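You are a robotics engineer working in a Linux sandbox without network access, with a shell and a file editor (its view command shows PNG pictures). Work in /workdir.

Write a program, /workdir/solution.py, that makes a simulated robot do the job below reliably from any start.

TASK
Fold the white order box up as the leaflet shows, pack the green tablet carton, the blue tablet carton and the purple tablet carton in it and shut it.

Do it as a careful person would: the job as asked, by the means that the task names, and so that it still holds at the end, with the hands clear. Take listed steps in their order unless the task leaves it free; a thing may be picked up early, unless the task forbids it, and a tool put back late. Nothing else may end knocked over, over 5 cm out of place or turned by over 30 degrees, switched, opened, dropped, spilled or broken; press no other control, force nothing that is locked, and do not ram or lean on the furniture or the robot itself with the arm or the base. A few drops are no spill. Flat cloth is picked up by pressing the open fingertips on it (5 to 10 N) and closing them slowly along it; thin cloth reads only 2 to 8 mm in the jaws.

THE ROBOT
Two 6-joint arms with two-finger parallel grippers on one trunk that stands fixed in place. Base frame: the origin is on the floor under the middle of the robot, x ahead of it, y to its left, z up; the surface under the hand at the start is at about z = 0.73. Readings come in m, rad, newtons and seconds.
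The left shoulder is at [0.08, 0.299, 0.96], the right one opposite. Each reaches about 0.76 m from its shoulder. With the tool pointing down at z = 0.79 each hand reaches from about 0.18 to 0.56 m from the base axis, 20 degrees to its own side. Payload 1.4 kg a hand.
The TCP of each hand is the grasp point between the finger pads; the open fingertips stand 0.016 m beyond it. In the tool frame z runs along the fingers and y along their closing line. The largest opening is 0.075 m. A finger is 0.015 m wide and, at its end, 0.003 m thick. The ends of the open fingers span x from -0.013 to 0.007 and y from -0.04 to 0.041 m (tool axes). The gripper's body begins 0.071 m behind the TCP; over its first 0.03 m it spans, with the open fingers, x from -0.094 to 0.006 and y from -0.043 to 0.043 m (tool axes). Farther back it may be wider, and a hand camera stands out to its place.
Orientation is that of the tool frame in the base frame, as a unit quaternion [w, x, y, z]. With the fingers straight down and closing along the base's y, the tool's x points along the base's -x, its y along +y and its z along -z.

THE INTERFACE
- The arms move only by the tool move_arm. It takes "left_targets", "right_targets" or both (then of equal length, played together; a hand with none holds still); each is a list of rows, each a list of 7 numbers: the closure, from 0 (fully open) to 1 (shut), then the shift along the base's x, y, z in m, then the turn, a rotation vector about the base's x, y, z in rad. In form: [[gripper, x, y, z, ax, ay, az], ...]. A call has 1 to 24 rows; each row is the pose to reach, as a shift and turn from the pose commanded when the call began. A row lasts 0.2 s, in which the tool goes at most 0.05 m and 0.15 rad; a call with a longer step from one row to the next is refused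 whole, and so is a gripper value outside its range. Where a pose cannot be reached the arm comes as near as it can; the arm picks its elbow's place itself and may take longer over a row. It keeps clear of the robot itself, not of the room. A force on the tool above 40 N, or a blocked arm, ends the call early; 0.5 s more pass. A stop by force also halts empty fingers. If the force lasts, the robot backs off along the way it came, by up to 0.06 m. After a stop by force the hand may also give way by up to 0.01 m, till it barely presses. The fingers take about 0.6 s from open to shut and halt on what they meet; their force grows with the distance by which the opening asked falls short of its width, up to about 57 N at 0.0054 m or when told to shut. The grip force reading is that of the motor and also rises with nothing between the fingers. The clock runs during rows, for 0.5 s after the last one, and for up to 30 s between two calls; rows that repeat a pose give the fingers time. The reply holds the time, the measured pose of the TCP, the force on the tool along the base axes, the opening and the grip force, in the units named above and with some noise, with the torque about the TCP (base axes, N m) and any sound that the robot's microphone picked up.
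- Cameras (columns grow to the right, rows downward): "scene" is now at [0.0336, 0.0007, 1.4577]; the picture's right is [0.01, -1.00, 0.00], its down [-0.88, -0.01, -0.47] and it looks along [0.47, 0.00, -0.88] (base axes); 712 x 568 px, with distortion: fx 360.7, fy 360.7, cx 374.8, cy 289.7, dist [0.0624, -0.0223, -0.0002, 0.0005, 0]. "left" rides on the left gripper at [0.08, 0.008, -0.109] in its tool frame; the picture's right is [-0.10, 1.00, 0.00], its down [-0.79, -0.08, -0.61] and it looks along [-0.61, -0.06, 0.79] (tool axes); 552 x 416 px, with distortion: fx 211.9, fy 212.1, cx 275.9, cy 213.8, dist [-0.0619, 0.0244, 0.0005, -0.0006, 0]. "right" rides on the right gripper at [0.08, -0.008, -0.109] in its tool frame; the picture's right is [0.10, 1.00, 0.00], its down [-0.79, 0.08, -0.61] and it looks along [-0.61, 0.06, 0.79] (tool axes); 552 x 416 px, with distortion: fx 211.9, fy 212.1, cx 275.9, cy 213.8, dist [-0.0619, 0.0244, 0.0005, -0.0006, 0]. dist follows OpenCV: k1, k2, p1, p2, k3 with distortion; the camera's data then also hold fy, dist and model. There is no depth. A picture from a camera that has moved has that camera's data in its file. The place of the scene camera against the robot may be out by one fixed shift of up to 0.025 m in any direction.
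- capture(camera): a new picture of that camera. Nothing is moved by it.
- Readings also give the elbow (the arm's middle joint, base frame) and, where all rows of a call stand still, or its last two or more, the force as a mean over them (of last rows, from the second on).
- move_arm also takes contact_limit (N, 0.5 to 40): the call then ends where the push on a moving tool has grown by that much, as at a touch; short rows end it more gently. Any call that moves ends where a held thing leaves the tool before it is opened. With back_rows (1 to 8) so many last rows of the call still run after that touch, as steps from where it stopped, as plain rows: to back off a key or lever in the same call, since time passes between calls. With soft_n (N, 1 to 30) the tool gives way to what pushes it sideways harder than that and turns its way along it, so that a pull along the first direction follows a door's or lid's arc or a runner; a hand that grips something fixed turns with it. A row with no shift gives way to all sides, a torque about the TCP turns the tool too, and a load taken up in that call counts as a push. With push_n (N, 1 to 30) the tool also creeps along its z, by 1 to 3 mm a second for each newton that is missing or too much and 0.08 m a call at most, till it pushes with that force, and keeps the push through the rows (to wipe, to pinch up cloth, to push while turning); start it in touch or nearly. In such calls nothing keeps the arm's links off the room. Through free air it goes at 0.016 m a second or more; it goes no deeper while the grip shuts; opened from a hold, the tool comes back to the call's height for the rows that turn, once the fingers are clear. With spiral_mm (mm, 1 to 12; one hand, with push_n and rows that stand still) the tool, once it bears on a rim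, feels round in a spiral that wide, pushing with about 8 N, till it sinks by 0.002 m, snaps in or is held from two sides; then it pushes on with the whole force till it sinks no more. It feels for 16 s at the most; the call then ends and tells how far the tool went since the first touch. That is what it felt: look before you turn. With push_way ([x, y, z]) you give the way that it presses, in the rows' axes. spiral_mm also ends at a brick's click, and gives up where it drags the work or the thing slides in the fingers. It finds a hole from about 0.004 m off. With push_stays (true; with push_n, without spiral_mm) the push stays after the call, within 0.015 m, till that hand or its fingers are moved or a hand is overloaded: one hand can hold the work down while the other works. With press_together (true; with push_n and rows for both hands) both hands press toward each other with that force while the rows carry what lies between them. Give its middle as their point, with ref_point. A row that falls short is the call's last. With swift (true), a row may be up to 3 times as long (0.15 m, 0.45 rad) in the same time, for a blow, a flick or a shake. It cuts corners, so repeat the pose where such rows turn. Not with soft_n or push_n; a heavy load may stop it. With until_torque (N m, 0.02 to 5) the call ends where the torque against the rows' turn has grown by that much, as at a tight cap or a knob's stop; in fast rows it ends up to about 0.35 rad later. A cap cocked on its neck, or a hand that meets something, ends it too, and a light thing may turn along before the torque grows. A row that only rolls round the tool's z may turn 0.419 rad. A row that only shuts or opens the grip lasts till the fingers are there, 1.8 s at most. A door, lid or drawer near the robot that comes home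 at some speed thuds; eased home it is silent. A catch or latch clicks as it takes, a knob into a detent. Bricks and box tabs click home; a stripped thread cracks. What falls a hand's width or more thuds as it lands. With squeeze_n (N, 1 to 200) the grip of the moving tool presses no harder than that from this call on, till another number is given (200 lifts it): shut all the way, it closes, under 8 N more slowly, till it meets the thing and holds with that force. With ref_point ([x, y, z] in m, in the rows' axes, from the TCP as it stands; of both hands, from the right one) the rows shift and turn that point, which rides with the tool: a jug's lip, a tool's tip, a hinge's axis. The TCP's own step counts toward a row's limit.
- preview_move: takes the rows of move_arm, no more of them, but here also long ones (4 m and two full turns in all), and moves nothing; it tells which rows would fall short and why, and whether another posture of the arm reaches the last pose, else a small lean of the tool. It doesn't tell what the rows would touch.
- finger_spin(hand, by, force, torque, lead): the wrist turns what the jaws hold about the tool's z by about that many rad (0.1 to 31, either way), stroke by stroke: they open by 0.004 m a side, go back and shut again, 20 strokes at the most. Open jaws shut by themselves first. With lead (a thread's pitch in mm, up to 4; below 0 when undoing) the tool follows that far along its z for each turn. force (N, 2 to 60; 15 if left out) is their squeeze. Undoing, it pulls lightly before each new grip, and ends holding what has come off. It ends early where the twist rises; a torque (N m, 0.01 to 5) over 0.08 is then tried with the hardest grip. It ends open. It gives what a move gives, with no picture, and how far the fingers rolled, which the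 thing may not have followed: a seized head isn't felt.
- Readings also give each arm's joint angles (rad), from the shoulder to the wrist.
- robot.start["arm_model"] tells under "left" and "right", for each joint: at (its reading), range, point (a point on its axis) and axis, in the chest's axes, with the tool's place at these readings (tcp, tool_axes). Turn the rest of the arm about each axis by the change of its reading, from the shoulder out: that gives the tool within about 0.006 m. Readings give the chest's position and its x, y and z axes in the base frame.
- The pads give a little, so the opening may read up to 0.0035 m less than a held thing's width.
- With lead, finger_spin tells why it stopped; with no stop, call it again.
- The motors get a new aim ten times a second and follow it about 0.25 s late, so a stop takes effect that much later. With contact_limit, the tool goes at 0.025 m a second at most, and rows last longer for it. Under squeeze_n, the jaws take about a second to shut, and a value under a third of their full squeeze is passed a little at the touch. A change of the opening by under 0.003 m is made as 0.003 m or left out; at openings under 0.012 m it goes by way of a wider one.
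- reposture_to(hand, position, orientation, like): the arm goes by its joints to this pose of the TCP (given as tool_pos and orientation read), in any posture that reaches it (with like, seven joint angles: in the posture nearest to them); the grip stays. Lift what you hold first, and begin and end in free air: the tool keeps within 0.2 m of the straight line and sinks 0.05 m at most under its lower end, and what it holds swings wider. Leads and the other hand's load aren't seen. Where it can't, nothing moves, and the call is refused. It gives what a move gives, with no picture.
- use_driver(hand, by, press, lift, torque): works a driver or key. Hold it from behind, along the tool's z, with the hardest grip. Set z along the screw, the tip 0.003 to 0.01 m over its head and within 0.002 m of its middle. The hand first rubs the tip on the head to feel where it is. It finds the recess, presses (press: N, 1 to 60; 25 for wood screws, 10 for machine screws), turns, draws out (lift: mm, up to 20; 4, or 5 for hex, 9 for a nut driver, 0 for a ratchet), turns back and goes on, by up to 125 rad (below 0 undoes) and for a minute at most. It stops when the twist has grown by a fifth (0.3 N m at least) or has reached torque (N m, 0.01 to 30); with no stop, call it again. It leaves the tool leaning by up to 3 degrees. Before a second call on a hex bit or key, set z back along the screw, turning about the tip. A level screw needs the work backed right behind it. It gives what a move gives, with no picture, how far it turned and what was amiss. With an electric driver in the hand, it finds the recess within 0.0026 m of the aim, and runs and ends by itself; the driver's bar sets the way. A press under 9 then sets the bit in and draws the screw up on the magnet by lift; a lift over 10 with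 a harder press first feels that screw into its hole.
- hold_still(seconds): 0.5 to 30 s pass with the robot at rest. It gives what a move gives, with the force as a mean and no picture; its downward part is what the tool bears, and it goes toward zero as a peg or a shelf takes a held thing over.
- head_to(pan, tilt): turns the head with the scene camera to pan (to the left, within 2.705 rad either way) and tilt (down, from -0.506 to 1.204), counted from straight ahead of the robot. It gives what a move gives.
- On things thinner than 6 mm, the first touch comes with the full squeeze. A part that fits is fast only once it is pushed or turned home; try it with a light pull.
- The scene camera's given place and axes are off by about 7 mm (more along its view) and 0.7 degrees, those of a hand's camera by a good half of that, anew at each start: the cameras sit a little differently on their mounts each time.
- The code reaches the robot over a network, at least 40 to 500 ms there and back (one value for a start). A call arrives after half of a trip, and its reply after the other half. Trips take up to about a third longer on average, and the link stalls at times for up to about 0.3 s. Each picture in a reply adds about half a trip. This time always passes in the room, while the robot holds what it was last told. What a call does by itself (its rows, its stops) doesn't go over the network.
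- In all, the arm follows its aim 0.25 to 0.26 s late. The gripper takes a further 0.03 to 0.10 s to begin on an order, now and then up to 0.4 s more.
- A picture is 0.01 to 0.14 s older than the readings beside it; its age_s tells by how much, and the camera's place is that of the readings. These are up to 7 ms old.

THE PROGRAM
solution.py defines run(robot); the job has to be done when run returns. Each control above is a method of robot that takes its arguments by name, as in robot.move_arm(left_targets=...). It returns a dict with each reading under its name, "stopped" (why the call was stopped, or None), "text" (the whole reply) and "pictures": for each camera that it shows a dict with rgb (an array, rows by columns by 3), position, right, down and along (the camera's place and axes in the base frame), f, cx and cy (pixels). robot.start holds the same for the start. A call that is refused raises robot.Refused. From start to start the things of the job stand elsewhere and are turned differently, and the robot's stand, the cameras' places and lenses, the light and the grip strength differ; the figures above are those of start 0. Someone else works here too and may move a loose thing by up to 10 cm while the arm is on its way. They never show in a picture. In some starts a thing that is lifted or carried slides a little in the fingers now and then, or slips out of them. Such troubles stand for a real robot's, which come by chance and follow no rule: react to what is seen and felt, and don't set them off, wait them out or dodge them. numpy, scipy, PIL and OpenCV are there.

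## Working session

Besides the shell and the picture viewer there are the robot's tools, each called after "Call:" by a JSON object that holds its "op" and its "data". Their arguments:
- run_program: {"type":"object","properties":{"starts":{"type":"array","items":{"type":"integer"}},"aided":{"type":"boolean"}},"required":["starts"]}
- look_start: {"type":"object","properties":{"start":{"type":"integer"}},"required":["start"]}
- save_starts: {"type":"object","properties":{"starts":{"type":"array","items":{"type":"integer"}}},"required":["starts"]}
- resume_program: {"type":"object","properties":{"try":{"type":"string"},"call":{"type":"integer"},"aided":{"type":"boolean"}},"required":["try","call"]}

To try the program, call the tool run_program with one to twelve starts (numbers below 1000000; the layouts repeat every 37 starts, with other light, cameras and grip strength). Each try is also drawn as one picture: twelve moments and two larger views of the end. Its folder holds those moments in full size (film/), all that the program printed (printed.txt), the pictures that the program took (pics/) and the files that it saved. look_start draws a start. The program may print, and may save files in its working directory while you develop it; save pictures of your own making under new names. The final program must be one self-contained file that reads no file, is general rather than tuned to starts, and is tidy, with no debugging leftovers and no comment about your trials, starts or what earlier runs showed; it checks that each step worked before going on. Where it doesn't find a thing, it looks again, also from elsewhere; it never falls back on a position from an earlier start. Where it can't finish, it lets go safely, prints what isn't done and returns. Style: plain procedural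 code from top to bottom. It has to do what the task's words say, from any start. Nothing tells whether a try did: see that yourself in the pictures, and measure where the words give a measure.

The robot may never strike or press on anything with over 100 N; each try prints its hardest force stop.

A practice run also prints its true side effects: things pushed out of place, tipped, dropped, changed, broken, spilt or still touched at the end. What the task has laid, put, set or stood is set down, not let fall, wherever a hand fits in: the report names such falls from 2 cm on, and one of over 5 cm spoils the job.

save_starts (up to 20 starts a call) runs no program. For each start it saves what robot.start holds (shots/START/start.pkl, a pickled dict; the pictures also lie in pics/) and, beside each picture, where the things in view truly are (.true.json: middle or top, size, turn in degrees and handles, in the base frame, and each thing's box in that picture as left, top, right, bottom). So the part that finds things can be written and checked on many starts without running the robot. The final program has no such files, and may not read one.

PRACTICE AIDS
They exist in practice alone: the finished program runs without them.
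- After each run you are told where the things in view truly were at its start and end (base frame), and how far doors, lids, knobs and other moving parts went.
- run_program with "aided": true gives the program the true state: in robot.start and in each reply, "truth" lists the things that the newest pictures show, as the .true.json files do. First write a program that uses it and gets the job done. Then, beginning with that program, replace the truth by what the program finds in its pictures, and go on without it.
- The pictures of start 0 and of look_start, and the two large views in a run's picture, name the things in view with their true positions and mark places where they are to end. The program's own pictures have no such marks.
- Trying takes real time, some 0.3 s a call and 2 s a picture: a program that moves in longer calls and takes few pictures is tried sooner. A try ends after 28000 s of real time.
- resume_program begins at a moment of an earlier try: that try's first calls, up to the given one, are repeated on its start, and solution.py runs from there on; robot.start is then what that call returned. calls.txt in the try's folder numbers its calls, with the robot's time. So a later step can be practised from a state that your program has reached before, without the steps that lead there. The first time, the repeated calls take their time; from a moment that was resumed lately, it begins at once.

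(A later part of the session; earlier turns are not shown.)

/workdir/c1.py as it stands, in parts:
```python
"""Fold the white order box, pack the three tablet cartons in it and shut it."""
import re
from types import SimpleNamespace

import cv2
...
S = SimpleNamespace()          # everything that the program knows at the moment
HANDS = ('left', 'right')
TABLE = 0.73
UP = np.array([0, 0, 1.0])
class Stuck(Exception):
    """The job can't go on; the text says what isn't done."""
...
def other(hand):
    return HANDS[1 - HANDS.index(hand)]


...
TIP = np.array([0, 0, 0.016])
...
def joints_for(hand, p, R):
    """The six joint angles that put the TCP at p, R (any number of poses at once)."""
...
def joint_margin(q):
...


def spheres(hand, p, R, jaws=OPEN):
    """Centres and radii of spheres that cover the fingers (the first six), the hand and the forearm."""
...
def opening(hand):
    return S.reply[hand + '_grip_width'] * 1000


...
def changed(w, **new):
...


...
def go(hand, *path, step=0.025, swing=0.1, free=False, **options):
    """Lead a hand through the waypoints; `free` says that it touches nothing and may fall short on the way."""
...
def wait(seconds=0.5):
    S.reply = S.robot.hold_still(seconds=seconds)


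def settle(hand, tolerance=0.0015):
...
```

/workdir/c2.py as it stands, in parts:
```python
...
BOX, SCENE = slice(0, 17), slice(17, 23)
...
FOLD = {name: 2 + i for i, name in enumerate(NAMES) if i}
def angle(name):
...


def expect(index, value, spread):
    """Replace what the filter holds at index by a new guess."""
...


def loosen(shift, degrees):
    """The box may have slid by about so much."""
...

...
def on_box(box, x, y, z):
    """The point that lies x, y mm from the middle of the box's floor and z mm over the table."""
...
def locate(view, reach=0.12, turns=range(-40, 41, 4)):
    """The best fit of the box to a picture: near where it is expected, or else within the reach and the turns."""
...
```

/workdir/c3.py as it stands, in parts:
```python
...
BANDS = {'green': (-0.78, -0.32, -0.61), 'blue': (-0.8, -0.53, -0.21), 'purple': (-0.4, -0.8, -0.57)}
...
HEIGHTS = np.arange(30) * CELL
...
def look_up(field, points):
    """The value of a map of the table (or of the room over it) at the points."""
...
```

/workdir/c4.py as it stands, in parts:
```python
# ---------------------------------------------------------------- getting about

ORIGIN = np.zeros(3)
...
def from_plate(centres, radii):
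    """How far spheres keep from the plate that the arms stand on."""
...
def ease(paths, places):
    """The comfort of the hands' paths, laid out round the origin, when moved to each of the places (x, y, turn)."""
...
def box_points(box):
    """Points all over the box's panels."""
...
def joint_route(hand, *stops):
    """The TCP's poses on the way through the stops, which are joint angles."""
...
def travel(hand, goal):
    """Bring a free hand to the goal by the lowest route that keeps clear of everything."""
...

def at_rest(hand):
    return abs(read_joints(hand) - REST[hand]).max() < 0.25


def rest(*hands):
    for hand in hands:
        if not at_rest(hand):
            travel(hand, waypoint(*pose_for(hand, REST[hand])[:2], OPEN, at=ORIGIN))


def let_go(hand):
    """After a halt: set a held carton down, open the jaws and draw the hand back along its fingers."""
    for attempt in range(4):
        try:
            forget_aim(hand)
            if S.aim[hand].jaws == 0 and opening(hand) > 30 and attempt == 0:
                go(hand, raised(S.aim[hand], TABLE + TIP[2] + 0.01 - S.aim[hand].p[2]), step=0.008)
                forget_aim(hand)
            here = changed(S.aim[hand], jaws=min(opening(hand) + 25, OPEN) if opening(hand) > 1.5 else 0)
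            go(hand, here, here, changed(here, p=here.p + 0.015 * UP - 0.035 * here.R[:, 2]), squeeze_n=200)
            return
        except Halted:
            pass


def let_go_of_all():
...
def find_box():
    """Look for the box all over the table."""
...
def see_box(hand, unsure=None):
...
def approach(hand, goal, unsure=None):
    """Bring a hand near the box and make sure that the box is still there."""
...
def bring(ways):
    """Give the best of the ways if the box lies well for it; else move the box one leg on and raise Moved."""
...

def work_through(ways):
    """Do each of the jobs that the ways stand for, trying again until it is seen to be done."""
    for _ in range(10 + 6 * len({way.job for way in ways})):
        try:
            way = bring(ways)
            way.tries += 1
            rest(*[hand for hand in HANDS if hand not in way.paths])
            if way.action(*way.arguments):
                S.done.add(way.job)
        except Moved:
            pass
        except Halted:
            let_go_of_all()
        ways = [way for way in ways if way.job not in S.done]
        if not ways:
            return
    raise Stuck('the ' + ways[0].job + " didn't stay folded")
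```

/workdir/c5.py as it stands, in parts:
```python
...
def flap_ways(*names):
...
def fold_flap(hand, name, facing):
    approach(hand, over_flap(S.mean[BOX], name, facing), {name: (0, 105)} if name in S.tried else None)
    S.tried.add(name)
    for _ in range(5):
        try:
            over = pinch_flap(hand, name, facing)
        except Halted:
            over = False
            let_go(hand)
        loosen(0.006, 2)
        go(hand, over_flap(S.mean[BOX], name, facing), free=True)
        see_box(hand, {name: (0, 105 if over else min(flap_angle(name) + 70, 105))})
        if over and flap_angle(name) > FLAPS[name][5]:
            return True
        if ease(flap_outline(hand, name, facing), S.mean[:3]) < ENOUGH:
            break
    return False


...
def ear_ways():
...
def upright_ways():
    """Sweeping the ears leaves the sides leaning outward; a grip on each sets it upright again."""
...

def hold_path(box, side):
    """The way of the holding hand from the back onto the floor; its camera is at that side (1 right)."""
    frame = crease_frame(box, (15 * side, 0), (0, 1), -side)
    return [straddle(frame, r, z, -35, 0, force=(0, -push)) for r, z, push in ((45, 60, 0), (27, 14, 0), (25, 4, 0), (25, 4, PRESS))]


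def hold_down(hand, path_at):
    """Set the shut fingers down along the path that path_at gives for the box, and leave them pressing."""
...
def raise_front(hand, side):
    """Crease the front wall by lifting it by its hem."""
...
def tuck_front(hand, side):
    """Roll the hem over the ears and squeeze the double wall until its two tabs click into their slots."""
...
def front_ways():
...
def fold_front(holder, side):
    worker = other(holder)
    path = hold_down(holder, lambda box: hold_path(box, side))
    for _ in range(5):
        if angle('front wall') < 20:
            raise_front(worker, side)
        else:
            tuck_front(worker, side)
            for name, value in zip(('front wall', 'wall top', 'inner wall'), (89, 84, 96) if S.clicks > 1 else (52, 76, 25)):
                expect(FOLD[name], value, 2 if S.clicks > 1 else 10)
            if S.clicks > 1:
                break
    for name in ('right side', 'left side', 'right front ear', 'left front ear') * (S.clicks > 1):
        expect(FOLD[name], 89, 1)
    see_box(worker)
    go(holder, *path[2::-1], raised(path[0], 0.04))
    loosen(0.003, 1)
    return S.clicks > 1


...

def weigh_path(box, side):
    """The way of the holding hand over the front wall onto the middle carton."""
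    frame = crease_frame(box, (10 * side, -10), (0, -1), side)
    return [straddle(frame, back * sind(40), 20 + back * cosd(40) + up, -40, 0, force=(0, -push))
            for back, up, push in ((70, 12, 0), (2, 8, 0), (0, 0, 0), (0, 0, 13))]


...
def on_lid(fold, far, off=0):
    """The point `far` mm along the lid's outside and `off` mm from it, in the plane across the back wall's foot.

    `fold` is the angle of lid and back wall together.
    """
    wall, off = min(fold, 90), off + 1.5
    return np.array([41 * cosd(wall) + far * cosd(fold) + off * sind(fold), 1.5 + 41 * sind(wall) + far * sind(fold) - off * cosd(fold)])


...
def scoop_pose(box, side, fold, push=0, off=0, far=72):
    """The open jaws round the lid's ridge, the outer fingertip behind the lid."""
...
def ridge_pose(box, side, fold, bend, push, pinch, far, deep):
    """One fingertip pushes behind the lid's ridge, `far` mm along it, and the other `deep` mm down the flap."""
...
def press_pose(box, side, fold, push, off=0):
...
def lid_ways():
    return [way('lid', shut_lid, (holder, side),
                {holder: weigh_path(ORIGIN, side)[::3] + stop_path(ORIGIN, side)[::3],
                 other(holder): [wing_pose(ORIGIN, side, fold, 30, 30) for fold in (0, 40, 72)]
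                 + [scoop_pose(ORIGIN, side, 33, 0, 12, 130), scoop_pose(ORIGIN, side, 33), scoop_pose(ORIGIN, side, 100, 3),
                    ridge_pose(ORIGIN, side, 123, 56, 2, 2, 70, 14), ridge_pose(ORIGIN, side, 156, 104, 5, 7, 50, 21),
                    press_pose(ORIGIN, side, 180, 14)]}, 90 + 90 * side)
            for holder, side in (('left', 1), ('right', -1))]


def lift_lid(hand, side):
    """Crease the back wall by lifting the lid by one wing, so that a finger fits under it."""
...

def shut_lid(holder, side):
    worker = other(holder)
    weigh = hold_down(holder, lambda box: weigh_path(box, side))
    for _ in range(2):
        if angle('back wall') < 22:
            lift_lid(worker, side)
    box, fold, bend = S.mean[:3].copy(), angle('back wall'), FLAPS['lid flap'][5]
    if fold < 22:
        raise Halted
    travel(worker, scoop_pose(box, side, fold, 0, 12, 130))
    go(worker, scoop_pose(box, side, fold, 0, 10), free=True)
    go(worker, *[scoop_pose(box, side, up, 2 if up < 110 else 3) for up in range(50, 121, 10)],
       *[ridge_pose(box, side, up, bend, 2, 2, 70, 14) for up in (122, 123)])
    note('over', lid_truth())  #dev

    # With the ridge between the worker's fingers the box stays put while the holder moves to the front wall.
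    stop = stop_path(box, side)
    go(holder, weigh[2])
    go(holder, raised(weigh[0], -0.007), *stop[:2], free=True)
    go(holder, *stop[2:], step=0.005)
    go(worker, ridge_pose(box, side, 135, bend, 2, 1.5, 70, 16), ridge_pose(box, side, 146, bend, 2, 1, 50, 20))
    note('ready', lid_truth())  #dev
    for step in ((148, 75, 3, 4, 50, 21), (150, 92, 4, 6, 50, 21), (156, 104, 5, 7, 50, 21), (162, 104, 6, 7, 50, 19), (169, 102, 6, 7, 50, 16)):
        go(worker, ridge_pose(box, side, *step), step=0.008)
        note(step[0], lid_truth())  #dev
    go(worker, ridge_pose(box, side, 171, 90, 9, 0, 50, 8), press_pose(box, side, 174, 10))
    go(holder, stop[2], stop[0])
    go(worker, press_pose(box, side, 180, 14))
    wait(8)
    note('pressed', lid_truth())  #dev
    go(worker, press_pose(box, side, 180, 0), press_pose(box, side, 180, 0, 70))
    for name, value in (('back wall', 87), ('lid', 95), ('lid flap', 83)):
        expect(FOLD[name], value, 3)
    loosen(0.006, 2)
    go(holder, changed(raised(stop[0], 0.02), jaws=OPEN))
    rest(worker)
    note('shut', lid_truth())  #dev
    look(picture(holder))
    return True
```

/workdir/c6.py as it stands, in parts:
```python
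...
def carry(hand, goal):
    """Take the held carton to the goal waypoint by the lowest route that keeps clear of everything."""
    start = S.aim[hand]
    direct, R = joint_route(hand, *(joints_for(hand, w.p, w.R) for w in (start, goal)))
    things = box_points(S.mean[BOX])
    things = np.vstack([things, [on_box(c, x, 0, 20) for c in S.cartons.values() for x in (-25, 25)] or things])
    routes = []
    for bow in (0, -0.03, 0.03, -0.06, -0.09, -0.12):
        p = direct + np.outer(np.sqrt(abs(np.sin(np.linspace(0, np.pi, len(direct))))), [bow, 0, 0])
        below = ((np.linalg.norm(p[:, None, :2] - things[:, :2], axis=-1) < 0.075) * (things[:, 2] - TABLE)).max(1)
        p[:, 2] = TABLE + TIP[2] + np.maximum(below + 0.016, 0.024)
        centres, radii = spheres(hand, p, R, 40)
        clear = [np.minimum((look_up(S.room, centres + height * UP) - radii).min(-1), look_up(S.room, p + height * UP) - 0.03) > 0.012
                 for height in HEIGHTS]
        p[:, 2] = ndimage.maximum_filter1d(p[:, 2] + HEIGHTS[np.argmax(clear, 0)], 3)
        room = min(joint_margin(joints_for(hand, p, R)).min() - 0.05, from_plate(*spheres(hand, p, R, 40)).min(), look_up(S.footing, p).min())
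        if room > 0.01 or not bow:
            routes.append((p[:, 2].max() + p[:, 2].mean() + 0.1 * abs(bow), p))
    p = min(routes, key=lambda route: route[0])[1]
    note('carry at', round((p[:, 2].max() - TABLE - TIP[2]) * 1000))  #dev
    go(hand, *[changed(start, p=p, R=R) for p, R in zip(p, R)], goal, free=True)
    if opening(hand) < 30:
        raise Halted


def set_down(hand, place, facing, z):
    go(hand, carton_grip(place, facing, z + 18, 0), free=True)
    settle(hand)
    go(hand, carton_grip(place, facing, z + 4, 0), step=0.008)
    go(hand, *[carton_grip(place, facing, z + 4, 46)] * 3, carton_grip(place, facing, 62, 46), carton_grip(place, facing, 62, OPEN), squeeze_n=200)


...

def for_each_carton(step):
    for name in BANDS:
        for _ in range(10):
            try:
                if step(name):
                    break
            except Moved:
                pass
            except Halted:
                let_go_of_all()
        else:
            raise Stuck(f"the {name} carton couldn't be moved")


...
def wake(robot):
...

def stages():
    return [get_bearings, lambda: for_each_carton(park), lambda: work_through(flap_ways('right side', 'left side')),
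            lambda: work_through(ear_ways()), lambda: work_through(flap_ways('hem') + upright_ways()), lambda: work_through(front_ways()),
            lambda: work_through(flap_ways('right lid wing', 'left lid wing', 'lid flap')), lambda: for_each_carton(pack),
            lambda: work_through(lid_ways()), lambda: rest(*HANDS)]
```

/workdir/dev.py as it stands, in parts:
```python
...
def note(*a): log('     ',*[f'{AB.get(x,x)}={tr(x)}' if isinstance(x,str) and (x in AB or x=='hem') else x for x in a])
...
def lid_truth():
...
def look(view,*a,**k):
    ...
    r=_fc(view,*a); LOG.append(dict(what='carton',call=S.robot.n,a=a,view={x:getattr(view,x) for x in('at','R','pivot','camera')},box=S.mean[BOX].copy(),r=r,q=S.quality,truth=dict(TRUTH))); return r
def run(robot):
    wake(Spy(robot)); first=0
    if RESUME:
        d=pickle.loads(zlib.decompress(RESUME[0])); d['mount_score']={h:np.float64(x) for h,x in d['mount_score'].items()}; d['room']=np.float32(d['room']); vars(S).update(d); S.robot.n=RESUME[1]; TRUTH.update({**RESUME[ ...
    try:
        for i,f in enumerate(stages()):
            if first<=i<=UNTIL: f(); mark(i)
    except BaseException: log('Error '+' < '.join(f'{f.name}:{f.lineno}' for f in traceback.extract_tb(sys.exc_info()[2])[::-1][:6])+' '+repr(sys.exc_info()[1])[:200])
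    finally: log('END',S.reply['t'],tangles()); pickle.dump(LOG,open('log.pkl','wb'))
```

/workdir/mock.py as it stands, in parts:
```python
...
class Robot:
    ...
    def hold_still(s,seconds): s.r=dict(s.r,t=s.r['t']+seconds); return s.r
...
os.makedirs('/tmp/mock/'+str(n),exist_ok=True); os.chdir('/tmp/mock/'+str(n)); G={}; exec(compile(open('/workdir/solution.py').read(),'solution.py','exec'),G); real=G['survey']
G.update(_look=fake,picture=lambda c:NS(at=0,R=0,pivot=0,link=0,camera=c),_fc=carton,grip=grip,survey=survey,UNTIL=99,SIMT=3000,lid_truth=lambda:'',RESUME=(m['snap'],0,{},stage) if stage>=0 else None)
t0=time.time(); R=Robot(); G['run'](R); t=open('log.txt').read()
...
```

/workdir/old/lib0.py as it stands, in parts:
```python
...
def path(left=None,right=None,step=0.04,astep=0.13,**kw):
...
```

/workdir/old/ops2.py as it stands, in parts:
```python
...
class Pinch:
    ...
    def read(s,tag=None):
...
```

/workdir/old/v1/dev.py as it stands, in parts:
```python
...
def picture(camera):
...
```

```bash
cd /workdir && cat > ed.py <<'E'
def sub(f,a,b,n=1):
    s=open(f).read(); assert s.count(a)>=1,(f,a); open(f,'w').write(s.replace(a,b) if n==0 else s.replace(a,b,n))
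def between(f,a,b,new):
    s=open(f).read(); i=s.index(a); j=s.index(b,i) if b else len(s); open(f,'w').write(s[:i]+new+s[j:])
E
python3 - <<'E'
from ed import *
sub('c1.py',"    S.reply = S.robot.hold_still(seconds=seconds)\n","    S.reply = S.robot.hold_still(seconds=seconds)\n    S.clicks += S.reply['text'].count('click')\n")
between('c4.py',"def work_through(ways):",None,'''def keep_trying(step, tries, complaint):
    """Repeat a step until it tells that its job is done."""
    for _ in range(tries):
        try:
            if step():
                return
        except Moved:
            pass
        except Halted:
            let_go_of_all()
    raise Stuck(complaint)


def work_through(ways, what):
    """Do each of the jobs that the ways stand for, until it is seen to be done."""
    def step():
        way = bring([way for way in ways if way.job not in S.done])
        way.tries += 1
        rest(*[hand for hand in HANDS if hand not in way.paths])
        if way.action(*way.arguments):
            S.done.add(way.job)
        return jobs <= S.done

    jobs = {way.job for way in ways}
    keep_trying(step, 10 + 6 * len(jobs), f"the {what} didn't stay folded")

''')
# front
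between('c5.py',"    for _ in range(5):\n        if angle('front wall') < 20:","    see_box(worker)\n    go(holder, *path[2::-1]",'''    for _ in range(5):
        if S.clicks > 1:
            for name, value in zip(FRONT + ('right side', 'left side', 'right front ear', 'left front ear'), (89, 84, 96, 89, 89, 89, 89)):
                expect(FOLD[name], value, 1.5)
            break
        if angle('front wall') < 20:
            raise_front(worker, side)
        else:
            tuck_front(worker, side)
            expect([FOLD[name] for name in FRONT], (52, 76, 25), 10)
''')
sub('c5.py',"    for _ in range(5):\n        if S.clicks > 1:\n            for name, value in zip(FRONT + ('right side', 'left side', 'right front ear', 'left front ear'), (89, 84, 96, 89, 89, 89, 89)):\n                expect(FOLD[name], value, 1.5)\n            break\n",
 "    for _ in range(5):\n        if S.clicks > 1:\n            break\n")
sub('c5.py',"            expect([FOLD[name] for name in FRONT], (52, 76, 25), 10)\n","""            expect(FRONT, (52, 76, 25), 10)
    if S.clicks > 1:
        expect(FRONT, (89, 84, 96), 2)
        expect([FOLD[name] for name in ('right side', 'left side', 'right front ear', 'left front ear')], 89, 1)
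""")
sub('c5.py',"def hold_path(box, side):","FRONT = [FOLD['front wall'], FOLD['wall top'], FOLD['inner wall']]\n\n\ndef hold_path(box, side):")
# lid
sub('c5.py',"def weigh_path(box, side):","""LID = [FOLD['back wall'], FOLD['lid']]
LID_SPRUNG = (53, 55)


def lid_fold():
    return S.mean[LID].sum()


def weigh_path(box, side):""")
sub('c5.py','''    `fold` is the angle of lid and back wall together.
    """
    wall, off = min(fold, 90), off + 1.5''','''    `fold` is the angle of lid and back wall together; the wall goes first unless the lid is creased already.
    """
    wall, off = min(np.interp(angle('lid'), (10, 40), (fold, fold / 2)), 90), off + 1.5''')
sub('c5.py',"way('lid', shut_lid, (holder, side)","way('lid', None, (holder, side)")
between('c5.py',"def shut_lid(holder, side):","    note('over'",'''def tuck_lid(holder, side):
    """Swing the lid over and steer its flap down inside the front wall."""
    worker = other(holder)
    weigh = hold_down(holder, lambda box: weigh_path(box, side))
    S.tried.add('lid')
    for _ in range(2):
        if lid_fold() < 22:
            lift_lid(worker, side)
    box, fold, bend = S.mean[:3].copy(), lid_fold(), 56
    if fold < 22:
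        raise Halted
    travel(worker, scoop_pose(box, side, fold, 0, 12, 130))
    go(worker, scoop_pose(box, side, fold, 0, 10), free=True)
    go(worker, *[scoop_pose(box, side, up, 2 if up < 110 else 3) for up in range(50, 121, 10) if up > fold],
       *[ridge_pose(box, side, up, bend, 2, 2, 70, 14) for up in (122, 123)])
''')
between('c5.py',"    go(holder, stop[2], stop[0])\n",None,'''    go(holder, stop[2], stop[0])
    press_lid(worker, side)


def press_lid(hand, side):
    go(hand, press_pose(S.mean[BOX], side, 180, 14))
    wait(8)
    note('pressed', lid_truth())  #dev
    go(hand, press_pose(S.mean[BOX], side, 180, 0), press_pose(S.mean[BOX], side, 180, 0, 70))


def see_lid():
    """Take the hands away and see how far the lid stands open."""
    def score(state):
        expect(LID, state, 8)
        return locate(view).score

    expect(LID, LID_SPRUNG, 8)
    loosen(0.01, 3)
    rest(*HANDS)
    view = picture('scene')
    scores = [round(score(state)) for state in ((0, 0), (30, 0), (55, 10), LID_SPRUNG, (75, 75), (87, 95))]  #dev
    expect(LID, max(((0, 0), (30, 0), (55, 10), LID_SPRUNG, (75, 75), (87, 95)), key=score), 8)
    if not look(view):
        find_box()
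    note('lid', scores, S.mean[LID].round(), lid_truth())  #dev
    S.tried.discard('lid')


def shut_box():
    """One try at shutting the box; tells whether it is seen to be shut."""
    if 'lid' in S.tried:
        see_lid()
    if lid_fold() < 145:
        tuck_lid(*bring(lid_ways()).arguments)
    elif lid_fold() < 170:
        hand, side = max(((hand, side) for hand in HANDS for side in (1, -1)),
                         key=lambda choice: ease({choice[0]: [press_pose(ORIGIN, choice[1], 180, 14)]}, S.mean[:3]))
        approach(hand, press_pose(S.mean[BOX], side, 180, 0, 70))
        S.tried.add('lid')
        press_lid(hand, side)
    return 'lid' not in S.tried

''')
between('c6.py',"def for_each_carton(step):","# ------",'''def for_each_carton(step):
    for name in BANDS:
        keep_trying(lambda: step(name), 10, f"the {name} carton couldn't be moved")


''')
between('c6.py',"            rest(hand)\n\n\ndef stages",None,'''            rest(hand)
    return True


def run(robot):
    wake(robot)
    try:
        keep_trying(get_bearings, 3, "the table couldn't be looked over")
        for_each_carton(park)
        work_through(flap_ways('right side', 'left side'), 'sides')
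        work_through(ear_ways(), 'ears')
        work_through(flap_ways('hem') + upright_ways(), 'hem and the sides')
        work_through(front_ways(), 'front wall')
        work_through(flap_ways('right lid wing', 'left lid wing', 'lid flap'), "lid's wings and flap")
        for_each_carton(pack)
        keep_trying(shut_box, 14, "the lid didn't stay shut")
        print('The box is folded, packed and shut.')
    except (Stuck, robot.Refused) as trouble:
        let_go_of_all()
        for hand in HANDS:
            with suppress(Halted):
                rest(hand)
        print(f'Not finished: {trouble}. The box is not shut and holds {len(S.packed)} of the 3 cartons.')
''')
sub('c1.py',"import re\n","import re\nfrom contextlib import suppress\n")
sub('dev.py',"def run(robot):",'''def stages():
    return [lambda: keep_trying(get_bearings,3,'bearings'), lambda: for_each_carton(park), lambda: work_through(flap_ways('right side', 'left side'),'sides'),
            lambda: work_through(ear_ways(),'ears'), lambda: work_through(flap_ways('hem') + upright_ways(),'hem'), lambda: work_through(front_ways(),'front'),
            lambda: work_through(flap_ways('right lid wing', 'left lid wing', 'lid flap'),'wings'), lambda: for_each_carton(pack),
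            lambda: keep_trying(shut_box,14,'lid')]
def run(robot):''')
sub('mock.py',"G.update(_look=fake,","G.update(locate=lambda v:NS(score=G['lid_fold']()),_look=fake,")
E
python3 mk.py 9 2400; for s in $(ls -d runs/058* | sed 's/runs.//'); do python3 mock.py $s -1 MOCK,Error,RANGE,carry | cut -c1-400; done
```

```text
058_start39 ok 0 warn 10 legs 341 calls 807 s cpu 13
carry at 24|carry at 36|carry at 96|carry at 59|carry at 59|carry at 74
058_start45 ok 0 warn 9 legs 319 calls 745 s cpu 9
carry at 174|carry at 36|carry at 106|carry at 59|carry at 94
058_start46 ok 0 warn 6 legs 290 calls 683 s cpu 8
carry at 59|carry at 59|carry at 59
058_start47 ok 0 warn 8 legs 316 calls 734 s cpu 10
carry at 24|carry at 36|carry at 116|carry at 59|carry at 59|carry at 154
058_start48 ok 0 warn 10 legs 333 calls 789 s cpu 13
carry at 24|carry at 36|carry at 36|carry at 59|carry at 59|carry at 80
058_start57 ok 0 warn 11 legs 353 calls 839 s cpu 13
carry at 24|carry at 36|carry at 34|carry at 59|carry at 59|carry at 59
058_start60 ok 0 warn 6 legs 299 calls 695 s cpu 9
carry at 24|carry at 84|carry at 84|carry at 59|carry at 59
058_start65 ok 0 warn 7 legs 310 calls 749 s cpu 10
carry at 59|carry at 59|carry at 59
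```

```bash
cd /workdir && for s in 058_start39 058_start47 058_start45; do python3 mock.py $s -1 'park,to ,carry' | tail -1| cut -c1-900; done; cat mp.py | head -30
```

```text
park green 0.2 ['left'] {'left': 0.23, 'right': 0.37}|to left [ 0.36 0.03 330. ]|carry at 24|park green 0.05 ['left', 'right'] {'left': 0.23, 'right': 0.37}|to right [ 0.3 -0.36 240. ]|carry at 36|park blue 0.27 [] {'left': 0.23, 'right': 0.37}|park purple 0.15 ['right'] {'left': 0.23, 'right': 0.37}|to right [ 0.28 -0.45 270. ]|carry at 96|carry at 59|carry at 59|carry at 74
park green 0.17 ['left'] {'left': 0.24, 'right': 0.37}|to left [ 0.3 0. 90. ]|carry at 24|park green 0.09 ['left', 'right'] {'left': 0.24, 'right': 0.37}|to right [ 0.27 -0.4 90. ]|carry at 36|park blue 0.25 [] {'left': 0.24, 'right': 0.37}|park purple 0.22 ['right'] {'left': 0.24, 'right': 0.37}|to right [ 0.25 -0.49 90. ]|carry at 116|carry at 59|carry at 59|carry at 154
park green 0.08 ['left', 'right'] {'left': 0.05, 'right': 0.37}|to right [ 0.28 -0.48 90. ]|carry at 174|park blue 0.18 [] {'left': 0.05, 'right': 0.29}|park blue 0.16 ['right'] {'left': 0.05, 'right': 0.29}|to right [ 0.28 -0.39 270. ]|carry at 36|park purple 0.37 [] {'left': 0.05, 'right': 0.24}|carry at 106|carry at 59|carry at 94
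# mp.py RUN : last survey picture and map of each start
import sys,glob,pickle,zlib,numpy as np,cv2,os
G={}; exec(''.join(open(f).read() for f in sorted(glob.glob('c[1-3].py'))),G)
rows=[]
for d in sorted(glob.glob('runs/'+sys.argv[1]+'*')):
    L=pickle.load(open(d+'/log.pkl','rb')); m=[r for r in L if r['what']=='mark'][0]; s=pickle.loads(zlib.decompress(m['snap']))
    n=[r for r in L if r['what']=='capture' and r['call']<=m['call'] and r['args']['camera']=='scene']
    pic=cv2.imread(sorted(glob.glob(d+'/pics/*scene.png'))[len(n)-1+int(os.path.exists(d+'/pics/000_scene.png'))])
    table,h=s['dbg']; im=np.zeros(table.shape+(3,),np.uint8); im[table]=(90,130,160); im[h>0]=np.c_[0*h[h>0],np.clip(255-h[h>0]*10,0,255),255+0*h[h>0]]
    im=im[::-1,::-1][30:115]; im=cv2.resize(im,None,fx=4,fy=4,interpolation=cv2.INTER_NEAREST)
    for y in np.arange(-.6,.61,.2): cv2.putText(im,'%.1f'%y,(int((.75-y)*400)-10,335),0,.35,(255,255,255))
    for x in np.arange(0,.8,.2): cv2.putText(im,'%.1f'%x,(0,int((.8-x)*400)),0,.35,(255,255,255))
    rows.append(np.hstack([cv2.resize(pic[60:460],(604,340)),im]))
if os.path.exists('pics/v1.png'): os.remove('pics/v1.png')
cv2.imwrite('pics/v1.png',np.vstack(rows))
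```

```bash
cd /workdir && rm -f pics/v1.png; python3 mp.py 062 2>&1 | tail -3
```

```text
(no output)
```

View /workdir/pics/v1.png

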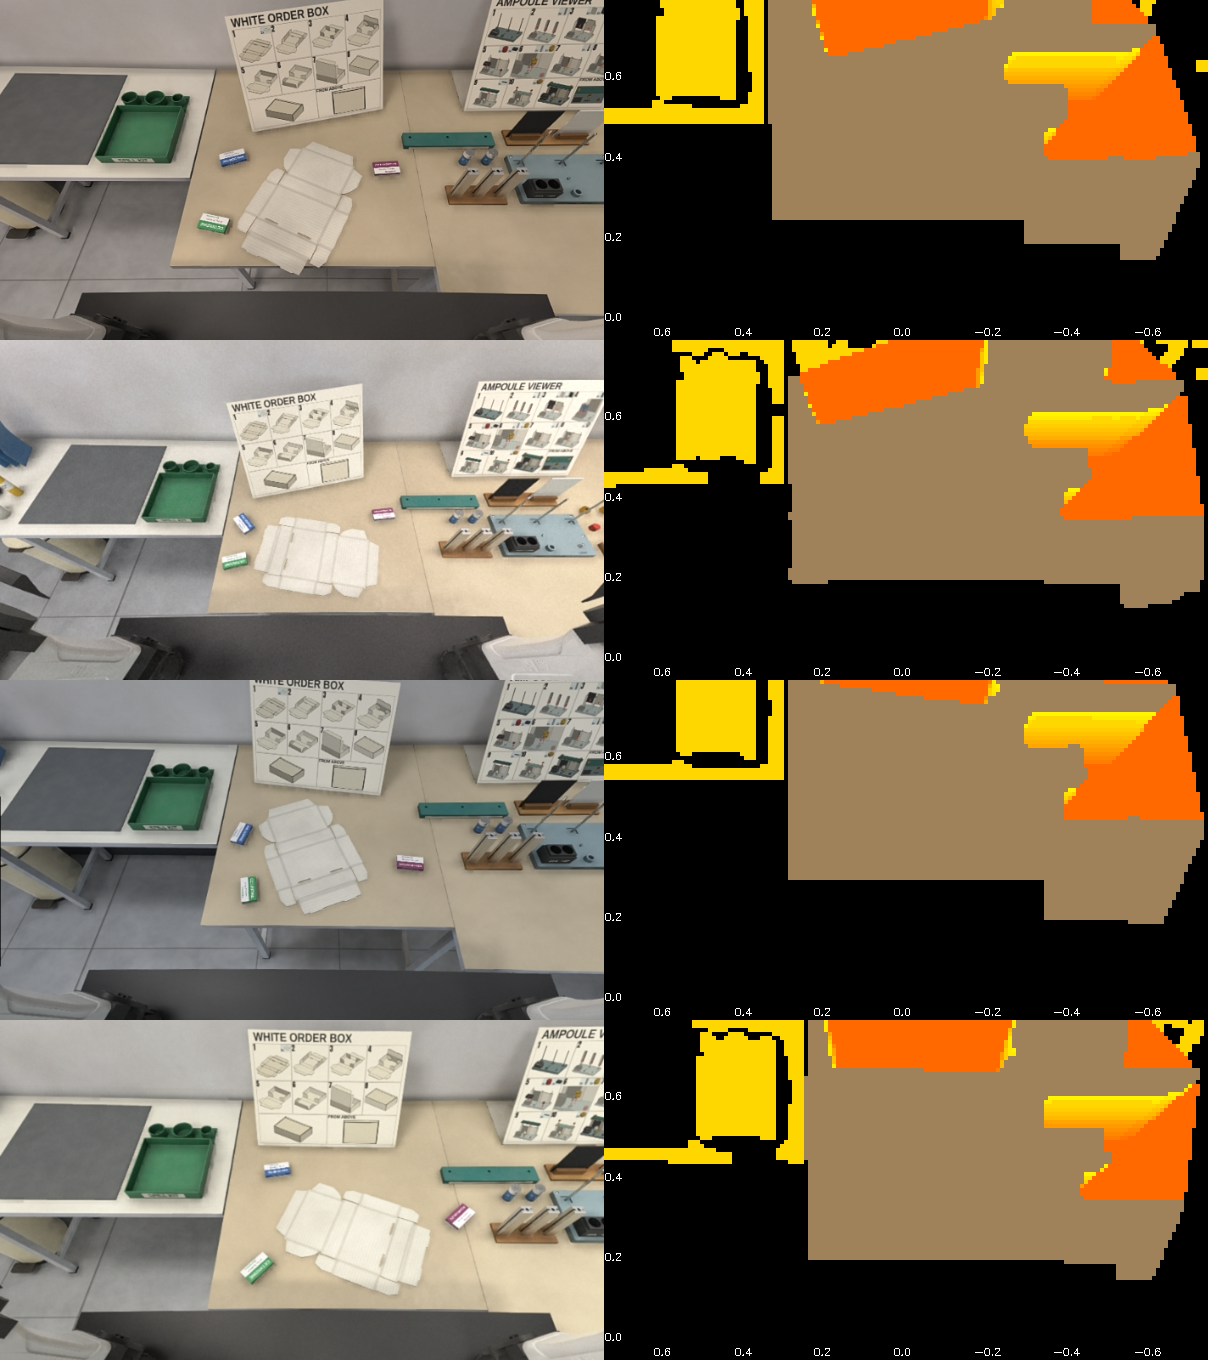

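```bash
cd /workdir && python3 - <<'E'
from ed import *
between('c6.py',"    start = S.aim[hand]\n    direct, R","def set_down",'''    start, things = S.aim[hand], box_points(S.mean[BOX])
    things = np.vstack([things, [on_box(c, x, 0, 20) for c in S.cartons.values() for x in (-25, 25)] or things])
    detours = [[changed(end, p=np.array([x, y, start.p[2]]))] for x in (0.25, 0.28, 0.31)
               for y in np.linspace(start.p[1], goal.p[1], 5) for end in (start, goal)]
    routes = []
    for detour in [[]] + detours:
        p, R = joint_route(hand, *(joints_for(hand, w.p, w.R) for w in [start, *detour, goal]))
        below = ((np.linalg.norm(p[:, None, :2] - things[:, :2], axis=-1) < 0.075) * (things[:, 2] - TABLE)).max(1)
        p[:, 2] = TABLE + TIP[2] + np.maximum(below + 0.016, 0.024)
        centres, radii = spheres(hand, p, R, 40)
        clear = [np.minimum((look_up(S.room, centres + height * UP) - radii).min(-1), look_up(S.room, p + height * UP) - 0.03) > 0.012
                 for height in HEIGHTS]
        p[:, 2] = ndimage.maximum_filter1d(p[:, 2] + HEIGHTS[np.argmax(clear, 0)], 3)
        room = min(joint_margin(joints_for(hand, p, R)).min() - 0.05, from_plate(*spheres(hand, p, R, 40)).min(), look_up(S.footing, p).min())
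        if room > 0.01 or not detour:
            routes.append((p[:, 2].max() + p[:, 2].mean() + 0.001 * len(p), p, R))
    _, p, R = min(routes, key=lambda route: route[0])
    note('carry at', round((p[:, 2].max() - TABLE - TIP[2]) * 1000))  #dev
    go(hand, *[changed(start, p=p, R=R) for p, R in zip(p, R)], goal, free=True)
    if opening(hand) < 30:
        raise Halted


''')
E
python3 mk.py 9 2400; for s in $(ls -d runs/058* | sed 's/runs.//'); do python3 mock.py $s -1 MOCK,Error,RANGE,carry | tr '\n' ' '| cut -c1-300; done
```

```text
058_start39 ok 0 warn 10 legs 342 calls 811 s cpu 14 carry at 24|carry at 36|carry at 86|carry at 59|carry at 59|carry at 59 
058_start45 ok 0 warn 9 legs 320 calls 751 s cpu 9 carry at 174|carry at 36|carry at 59|carry at 59|carry at 104 
058_start46 ok 0 warn 6 legs 291 calls 688 s cpu 8 carry at 59|carry at 59|carry at 59 
058_start47 ok 0 warn 8 legs 317 calls 739 s cpu 10 carry at 24|carry at 36|carry at 76|carry at 59|carry at 59|carry at 124 
058_start48 ok 0 warn 10 legs 333 calls 792 s cpu 13 carry at 24|carry at 36|carry at 36|carry at 59|carry at 59|carry at 59 
058_start57 ok 0 warn 11 legs 356 calls 846 s cpu 13 carry at 24|carry at 36|carry at 56|carry at 59|carry at 59|carry at 59 
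058_start60 ok 0 warn 6 legs 300 calls 699 s cpu 10 carry at 24|carry at 24|carry at 59|carry at 59|carry at 59 
058_start65 ok 0 warn 7 legs 311 calls 756 s cpu 10 carry at 59|carry at 59|carry at 59 
```

```bash
cd /workdir && python3 mk.py 9 2000
```

```text
(no output)
```

Call:
{"op": "run_program", "data": {"starts": [2,3,5,13], "aided": true}}

```text
start 2: the program ran to its end; ended at 1275 s after 791 calls; force stops 2, the hardest at 40 N; side effects: none; picture: runs/063_start2/film.png
truly, at the start (base frame, m): white order box middle [0.411, 0.079, 0.731], turned -93.0 degrees; green tablet carton middle [0.405, 0.28, 0.738], turned -38.0 degrees; white order box inside top [0.413, 0.079, 0.733], turned -93.0 degrees; blue tablet carton middle [0.623, 0.24, 0.738], turned 139.0 degrees; purple tablet carton middle [0.365, -0.146, 0.738], turned 128.0 degrees; white order box left front ear middle [0.339, 0.19, 0.731], turned to -0.0 degrees (shut 90.0, open 0.0); white order box left side middle [0.418, 0.186, 0.731], turned to 0.0 degrees (shut 90.0, open 0.0); white order box right front ear middle [0.326, -0.023, 0.731], turned to -0.0 degrees (shut 90.0, open 0.0); white order box front wall middle [0.334, 0.083, 0.731], turned to -0.0 degrees (shut 90.0, open 0.0); white order box wall top middle [0.31, 0.085, 0.731], turned to -0.0 degrees (shut 90.0, open 0.0); white order box inner wall middle [0.287, 0.086, 0.731], turned to -0.0 degrees (shut 90.0, open 0.0); white order box left back ear middle [0.494, 0.181, 0.731], turned to 0.0 degrees (shut 90.0, open 0.0); white order box right side middle [0.405, -0.028, 0.731], turned to 0.0 degrees (shut 90.0, open 0.0); white order box back wall middle [0.489, 0.074, 0.731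], turned to -0.0 degrees (shut 90.0, open 0.0); white order box right back ear middle [0.482, -0.032, 0.731], turned to 0.0 degrees (shut 90.0, open 0.0); white order box left lid wing middle [0.568, 0.167, 0.731], turned to 0.0 degrees (shut 90.0, open 0.0)
truly, at the end (base frame, m): white order box middle [0.375, 0.031, 0.732], turned 9.0 degrees; green tablet carton middle [0.319, 0.026, 0.741], turned -80.0 degrees; white order box inside top [0.375, 0.033, 0.733], turned 9.0 degrees; blue tablet carton middle [0.372, 0.027, 0.741], turned 100.0 degrees; purple tablet carton middle [0.421, 0.037, 0.741], turned -80.0 degrees; grooved post middle [0.493, -0.486, 0.794], turned -90.0 degrees; grooved post middle [0.493, -0.43, 0.794], turned -90.0 degrees; grooved post middle [0.493, -0.374, 0.794], turned -90.0 degrees
truly, parts that move: white order box left front ear turns from 90 (shut) to 0 (open) degrees: -0 at the start, -4.3 to 172 on the way, 89.5 at the end; white order box left side turns from 90 (shut) to 0 (open) degrees: 0 at the start, 0 to 136.4 on the way, 89.8 at the end; white order box right front ear turns from 90 (shut) to 0 (open) degrees: -0 at the start, -2 to 163.3 on the way, 89.5 at the end; white order box front wall turns from 90 (shut) to 0 (open) degrees: -0 at the start, -0.2 to 91.8 on the way, 89.3 at the end; white order box wall top turns from 90 (shut) to 0 (open) degrees: -0 at the start, -0 to 142.9 on the way, 95.1 at the end; white order box inner wall turns from 90 (shut) to 0 (open) degrees: -0 at the start, -4.4 to 109.3 on the way, 84.9 at the end; white order box left back ear turns from 90 (shut) to 0 (open) degrees: 0 at the start, -4.3 to 172 on the way, 90.3 at the end; white order box right side turns from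 90 (shut) to 0 (open) degrees: 0 at the start, 0 to 135.3 on the way, 89.8 at the end

start 3: the program ran to its end; ended at 2001 s after 1165 calls; force stops 6, the hardest at 40 N; side effects: order box is still touched; order box front is still touched; order box inner is still touched; picture: runs/063_start3/film.png
truly, at the start (base frame, m): white order box middle [0.362, 0.041, 0.731], turned -92.0 degrees; green tablet carton middle [0.297, 0.239, 0.738], turned -75.0 degrees; white order box inside top [0.364, 0.041, 0.733], turned -92.0 degrees; blue tablet carton middle [0.568, 0.216, 0.738], turned -68.0 degrees; purple tablet carton middle [0.476, -0.179, 0.738], turned -165.0 degrees; white order box left side middle [0.366, 0.148, 0.731], turned to 0.0 degrees (shut 90.0, open 0.0); white order box left front ear middle [0.287, 0.151, 0.731], turned to -0.0 degrees (shut 90.0, open 0.0); white order box left back ear middle [0.443, 0.145, 0.731], turned to 0.0 degrees (shut 90.0, open 0.0); white order box right front ear middle [0.28, -0.063, 0.731], turned to -0.0 degrees (shut 90.0, open 0.0); white order box right side middle [0.359, -0.066, 0.731], turned to 0.0 degrees (shut 90.0, open 0.0); white order box wall top middle [0.261, 0.045, 0.731], turned to -0.0 degrees (shut 90.0, open 0.0); white order box front wall middle [0.285, 0.044, 0.731], turned to -0.0 degrees (shut 90.0, open 0.0); white order box inner wall middle [0.238, 0.045, 0.731], turned to -0.0 degrees (shut 90.0, open 0.0); white order box left lid wing middle [0.517, 0.132, 0.731], turned to 0.0 degrees (shut 90.0, open 0.0); white order box right back ear middle [0.435, -0.068, 0.731], turned to 0.0 degrees (shut 90.0, open 0.0); white order box back wall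 middle [0.44, 0.038, 0.731], turned to -0.0 degrees (shut 90.0, open 0.0)
truly, at the end (base frame, m): white order box middle [0.351, -0.007, 0.744], turned 6.0 degrees; green tablet carton middle [0.296, -0.355, 0.738], turned -122.0 degrees; white order box inside top [0.351, -0.005, 0.745], turned 6.0 degrees; blue tablet carton middle [0.568, 0.216, 0.738], turned -68.0 degrees; purple tablet carton middle [0.303, -0.46, 0.738], turned 89.0 degrees; white order box front wall middle [0.357, -0.061, 0.776], turned to 83.2 degrees (shut 90.0, open 0.0); white order box inner wall middle [0.355, -0.041, 0.789], turned to 106.3 degrees (shut 90.0, open 0.0); white order box wall top middle [0.357, -0.058, 0.799], turned to 19.6 degrees (shut 90.0, open 0.0); white order box back wall middle [0.343, 0.068, 0.732], turned to 10.0 degrees (shut 90.0, open 0.0); white order box left front ear middle [0.294, -0.062, 0.777], turned to 88.5 degrees (shut 90.0, open 0.0); white order box left back ear middle [0.281, 0.043, 0.755], turned to 87.6 degrees (shut 90.0, open 0.0); white order box right back ear middle [0.41, 0.057, 0.755], turned to 87.1 degrees (shut 90.0, open 0.0); white order box right front ear middle [0.419, -0.049, 0.777], turned to 88.5 degrees (shut 90.0, open 0.0); white order box left side middle [0.263, -0.013, 0.764], turned to 85.1 degrees (shut 90.0, open 0.0); white order box right side middle [0.439, 0.006, 0.764], turned to 85.1 degrees (shut 90.0, open 0.0); white order box lid middle [0.336, 0.14, 0.731], turned to 1.5 degrees (shut 90.0, open 0.0)
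truly, parts that move: white order box left side turns from 90 (shut) to 0 (open) degrees: 0 at the start, 0 to 134.2 on the way, 85.1 at the end; white order box left front ear turns from 90 (shut) to 0 (open) degrees: -0 at the start, -0.2 to 172 on the way, 88.5 at the end; white order box left back ear turns from 90 (shut) to 0 (open) degrees: 0 at the start, -0.2 to 172 on the way, 87.6 at the end; white order box right front ear turns from 90 (shut) to 0 (open) degrees: -0 at the start, -0 to 172 on the way, 88.5 at the end; white order box right side turns from 90 (shut) to 0 (open) degrees: 0 at the start, 0 to 126 on the way, 85.1 at the end; white order box wall top turns from 90 (shut) to 0 (open) degrees: -0 at the start, -2.4 to 95.5 on the way, 19.6 at the end; white order box front wall turns from 90 (shut) to 0 (open) degrees: -0 at the start, -0.3 to 94.5 on the way, 83.2 at the end; white order box inner wall turns from 90 (shut) to 0 (open) degrees: -0 at the start, -0 to 121.4 on the way, 106.3 at the end

start 5: the program ran to its end; ended at 2000 s after 1365 calls; force stops 6, the hardest at 40 N; side effects: order box is still touched; order box inner is still touched; picture: runs/063_start5/film.png
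truly, at the start (base frame, m): white order box middle [0.354, 0.06, 0.731], turned -82.0 degrees; green tablet carton middle [0.279, 0.286, 0.738], turned 71.0 degrees; white order box inside top [0.356, 0.06, 0.733], turned -82.0 degrees; blue tablet carton middle [0.449, 0.258, 0.738], turned 170.0 degrees; purple tablet carton middle [0.396, -0.168, 0.738], turned 154.0 degrees; white order box right front ear middle [0.292, -0.057, 0.731], turned to -0.0 degrees (shut 90.0, open 0.0); white order box wall top middle [0.254, 0.045, 0.731], turned to -0.0 degrees (shut 90.0, open 0.0); white order box inner wall middle [0.231, 0.042, 0.731], turned to 0.0 degrees (shut 90.0, open 0.0); white order box front wall middle [0.278, 0.049, 0.731], turned to -0.0 degrees (shut 90.0, open 0.0); white order box right side middle [0.37, -0.046, 0.731], turned to 0.0 degrees (shut 90.0, open 0.0); white order box left side middle [0.339, 0.166, 0.731], turned to 0.0 degrees (shut 90.0, open 0.0); white order box left front ear middle [0.261, 0.154, 0.731], turned to -0.0 degrees (shut 90.0, open 0.0); white order box right back ear middle [0.446, -0.035, 0.731], turned to 0.0 degrees (shut 90.0, open 0.0); white order box left back ear middle [0.415, 0.177, 0.731], turned to 0.0 degrees (shut 90.0, open 0.0); white order box back wall middle [0.431, 0.071, 0.731], turned to -0.0 degrees (shut 90.0, open 0.0); white order box left lid wing middle [0.49, 0.178, 0.731], turned to 0.0 degrees (shut 90.0, open 0.0)
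truly, at the end (base frame, m): white order box middle [0.374, 0.013, 0.731], turned 173.0 degrees; green tablet carton middle [0.282, 0.294, 0.738], turned 89.0 degrees; white order box inside top [0.374, 0.011, 0.733], turned 173.0 degrees; blue tablet carton middle [0.513, 0.307, 0.738], turned 90.0 degrees; purple tablet carton middle [0.25, -0.339, 0.738], turned -90.0 degrees; white order box wall top middle [0.38, 0.065, 0.773], turned to 79.3 degrees (shut 90.0, open 0.0); white order box inner wall middle [0.378, 0.041, 0.775], turned to 6.6 degrees (shut 90.0, open 0.0); white order box front wall middle [0.381, 0.069, 0.752], turned to 91.4 degrees (shut 90.0, open 0.0); white order box back wall middle [0.365, -0.064, 0.732], turned to 0.4 degrees (shut 90.0, open 0.0); white order box right front ear middle [0.312, 0.06, 0.754], turned to 123.7 degrees (shut 90.0, open 0.0); white order box right back ear middle [0.303, -0.035, 0.754], turned to 82.3 degrees (shut 90.0, open 0.0); white order box left back ear middle [0.431, -0.05, 0.753], turned to 84.6 degrees (shut 90.0, open 0.0); white order box left front ear middle [0.442, 0.051, 0.753], turned to 107.4 degrees (shut 90.0, open 0.0); white order box right side middle [0.286, 0.024, 0.752], turned to 85.2 degrees (shut 90.0, open 0.0); white order box left side middle [0.461, 0.002, 0.752], turned to 86.6 degrees (shut 90.0, open 0.0); white order box lid middle [0.356, -0.135, 0.732], turned to -0.4 degrees (shut 90.0, open 0.0)
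truly, parts that move: white order box right front ear turns from 90 (shut) to 0 (open) degrees: -0 at the start, -0.3 to 172 on the way, 123.7 at the end; white order box wall top turns from 90 (shut) to 0 (open) degrees: -0 at the start, -0 to 137.7 on the way, 79.3 at the end; white order box inner wall turns from 90 (shut) to 0 (open) degrees: 0 at the start, -5.9 to 13 on the way, 6.6 at the end; white order box front wall turns from 90 (shut) to 0 (open) degrees: -0 at the start, -0.3 to 92.2 on the way, 91.4 at the end; white order box right side turns from 90 (shut) to 0 (open) degrees: 0 at the start, 0 to 134.3 on the way, 85.2 at the end; white order box left side turns from 90 (shut) to 0 (open) degrees: 0 at the start, 0 to 136.7 on the way, 86.6 at the end; white order box left front ear turns from 90 (shut) to 0 (open) degrees: -0 at the start, -4.8 to 172 on the way, 107.4 at the end; white order box right back ear turns from 90 (shut) to 0 (open) degrees: 0 at the start, -0.3 to 165.1 on the way, 82.3 at the end

start 13: the program ran to its end; ended at 2001 s after 1387 calls; force stops 10, the hardest at 46 N; side effects: none; picture: runs/063_start13/film.png
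truly, at the start (base frame, m): white order box middle [0.382, 0.03, 0.731], turned 170.0 degrees; green tablet carton middle [0.351, 0.243, 0.738], turned 105.0 degrees; white order box inside top [0.381, 0.028, 0.733], turned 170.0 degrees; blue tablet carton middle [0.487, 0.234, 0.738], turned -141.0 degrees; purple tablet carton middle [0.524, -0.239, 0.738], turned -83.0 degrees; white order box lid middle [0.356, -0.117, 0.731], turned to -0.0 degrees (shut 90.0, open 0.0); white order box inner wall middle [0.403, 0.152, 0.731], turned to 0.0 degrees (shut 90.0, open 0.0); white order box right lid wing middle [0.26, -0.103, 0.731], turned to 0.0 degrees (shut 90.0, open 0.0); white order box wall top middle [0.399, 0.129, 0.731], turned to -0.0 degrees (shut 90.0, open 0.0); white order box front wall middle [0.395, 0.106, 0.731], turned to -0.0 degrees (shut 90.0, open 0.0); white order box lid flap middle [0.344, -0.184, 0.731], turned to 0.0 degrees (shut 90.0, open 0.0); white order box right front ear middle [0.29, 0.126, 0.731], turned to -0.0 degrees (shut 90.0, open 0.0); white order box back wall middle [0.368, -0.046, 0.731], turned to -0.0 degrees (shut 90.0, open 0.0); white order box right back ear middle [0.263, -0.027, 0.731], turned to 0.0 degrees (shut 90.0, open 0.0); white order box left lid wing middle [0.451, -0.136, 0.731], turned to 0.0 degrees (shut 90.0, open 0.0); white order box right side middle [0.276, 0.048, 0.731], turned to 0.0 degrees (shut 90.0, open 0.0)
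truly, at the end (base frame, m): white order box middle [0.372, -0.01, 0.731], turned 7.0 degrees; green tablet carton middle [0.284, -0.363, 0.738], turned 90.0 degrees; white order box inside top [0.372, -0.008, 0.733], turned 7.0 degrees; blue tablet carton middle [0.256, -0.494, 0.738], turned -90.0 degrees; purple tablet carton middle [0.524, -0.239, 0.738], turned -83.0 degrees; white order box back wall middle [0.363, 0.067, 0.733], turned to 4.0 degrees (shut 90.0, open 0.0); white order box left back ear middle [0.296, 0.036, 0.758], turned to 86.2 degrees (shut 90.0, open 0.0); white order box right back ear middle [0.431, 0.053, 0.755], turned to 86.4 degrees (shut 90.0, open 0.0); white order box left side middle [0.281, -0.021, 0.751], turned to 73.7 degrees (shut 90.0, open 0.0); white order box inner wall middle [0.38, -0.073, 0.781], turned to 72.5 degrees (shut 90.0, open 0.0); white order box lid middle [0.354, 0.138, 0.737], turned to -0.5 degrees (shut 90.0, open 0.0); white order box right side middle [0.461, 0.001, 0.752], turned to 82.3 degrees (shut 90.0, open 0.0); white order box left front ear middle [0.312, -0.073, 0.758], turned to 85.3 degrees (shut 90.0, open 0.0); white order box front wall middle [0.381, -0.078, 0.748], turned to 54.2 degrees (shut 90.0, open 0.0); white order box wall top middle [0.382, -0.09, 0.768], turned to 25.6 degrees (shut 90.0, open 0.0); white order box right front ear middle [0.442, -0.056, 0.755], turned to 88.1 degrees (shut 90.0, open 0.0)
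truly, parts that move: white order box lid turns from 90 (shut) to 0 (open) degrees: -0 at the start, -1 to 2.6 on the way, -0.5 at the end; white order box inner wall turns from 90 (shut) to 0 (open) degrees: 0 at the start, -0.1 to 126.3 on the way, 72.5 at the end; white order box right lid wing turns from 90 (shut) to 0 (open) degrees: 0 at the start, 0 to 0.8 on the way, 0.4 at the end; white order box wall top turns from 90 (shut) to 0 (open) degrees: -0 at the start, -1 to 72.4 on the way, 25.6 at the end; white order box front wall turns from 90 (shut) to 0 (open) degrees: -0 at the start, -0.4 to 94.7 on the way, 54.2 at the end; white order box lid flap turns from 90 (shut) to 0 (open) degrees: 0 at the start, 0 to 0.1 on the way, 0.1 at the end; white order box right front ear turns from 90 (shut) to 0 (open) degrees: -0 at the start, -9.3 to 172 on the way, 88.1 at the end; white order box back wall turns from 90 (shut) to 0 (open) degrees: -0 at the start, -0.6 to 20 on the way, 4 at the end
```

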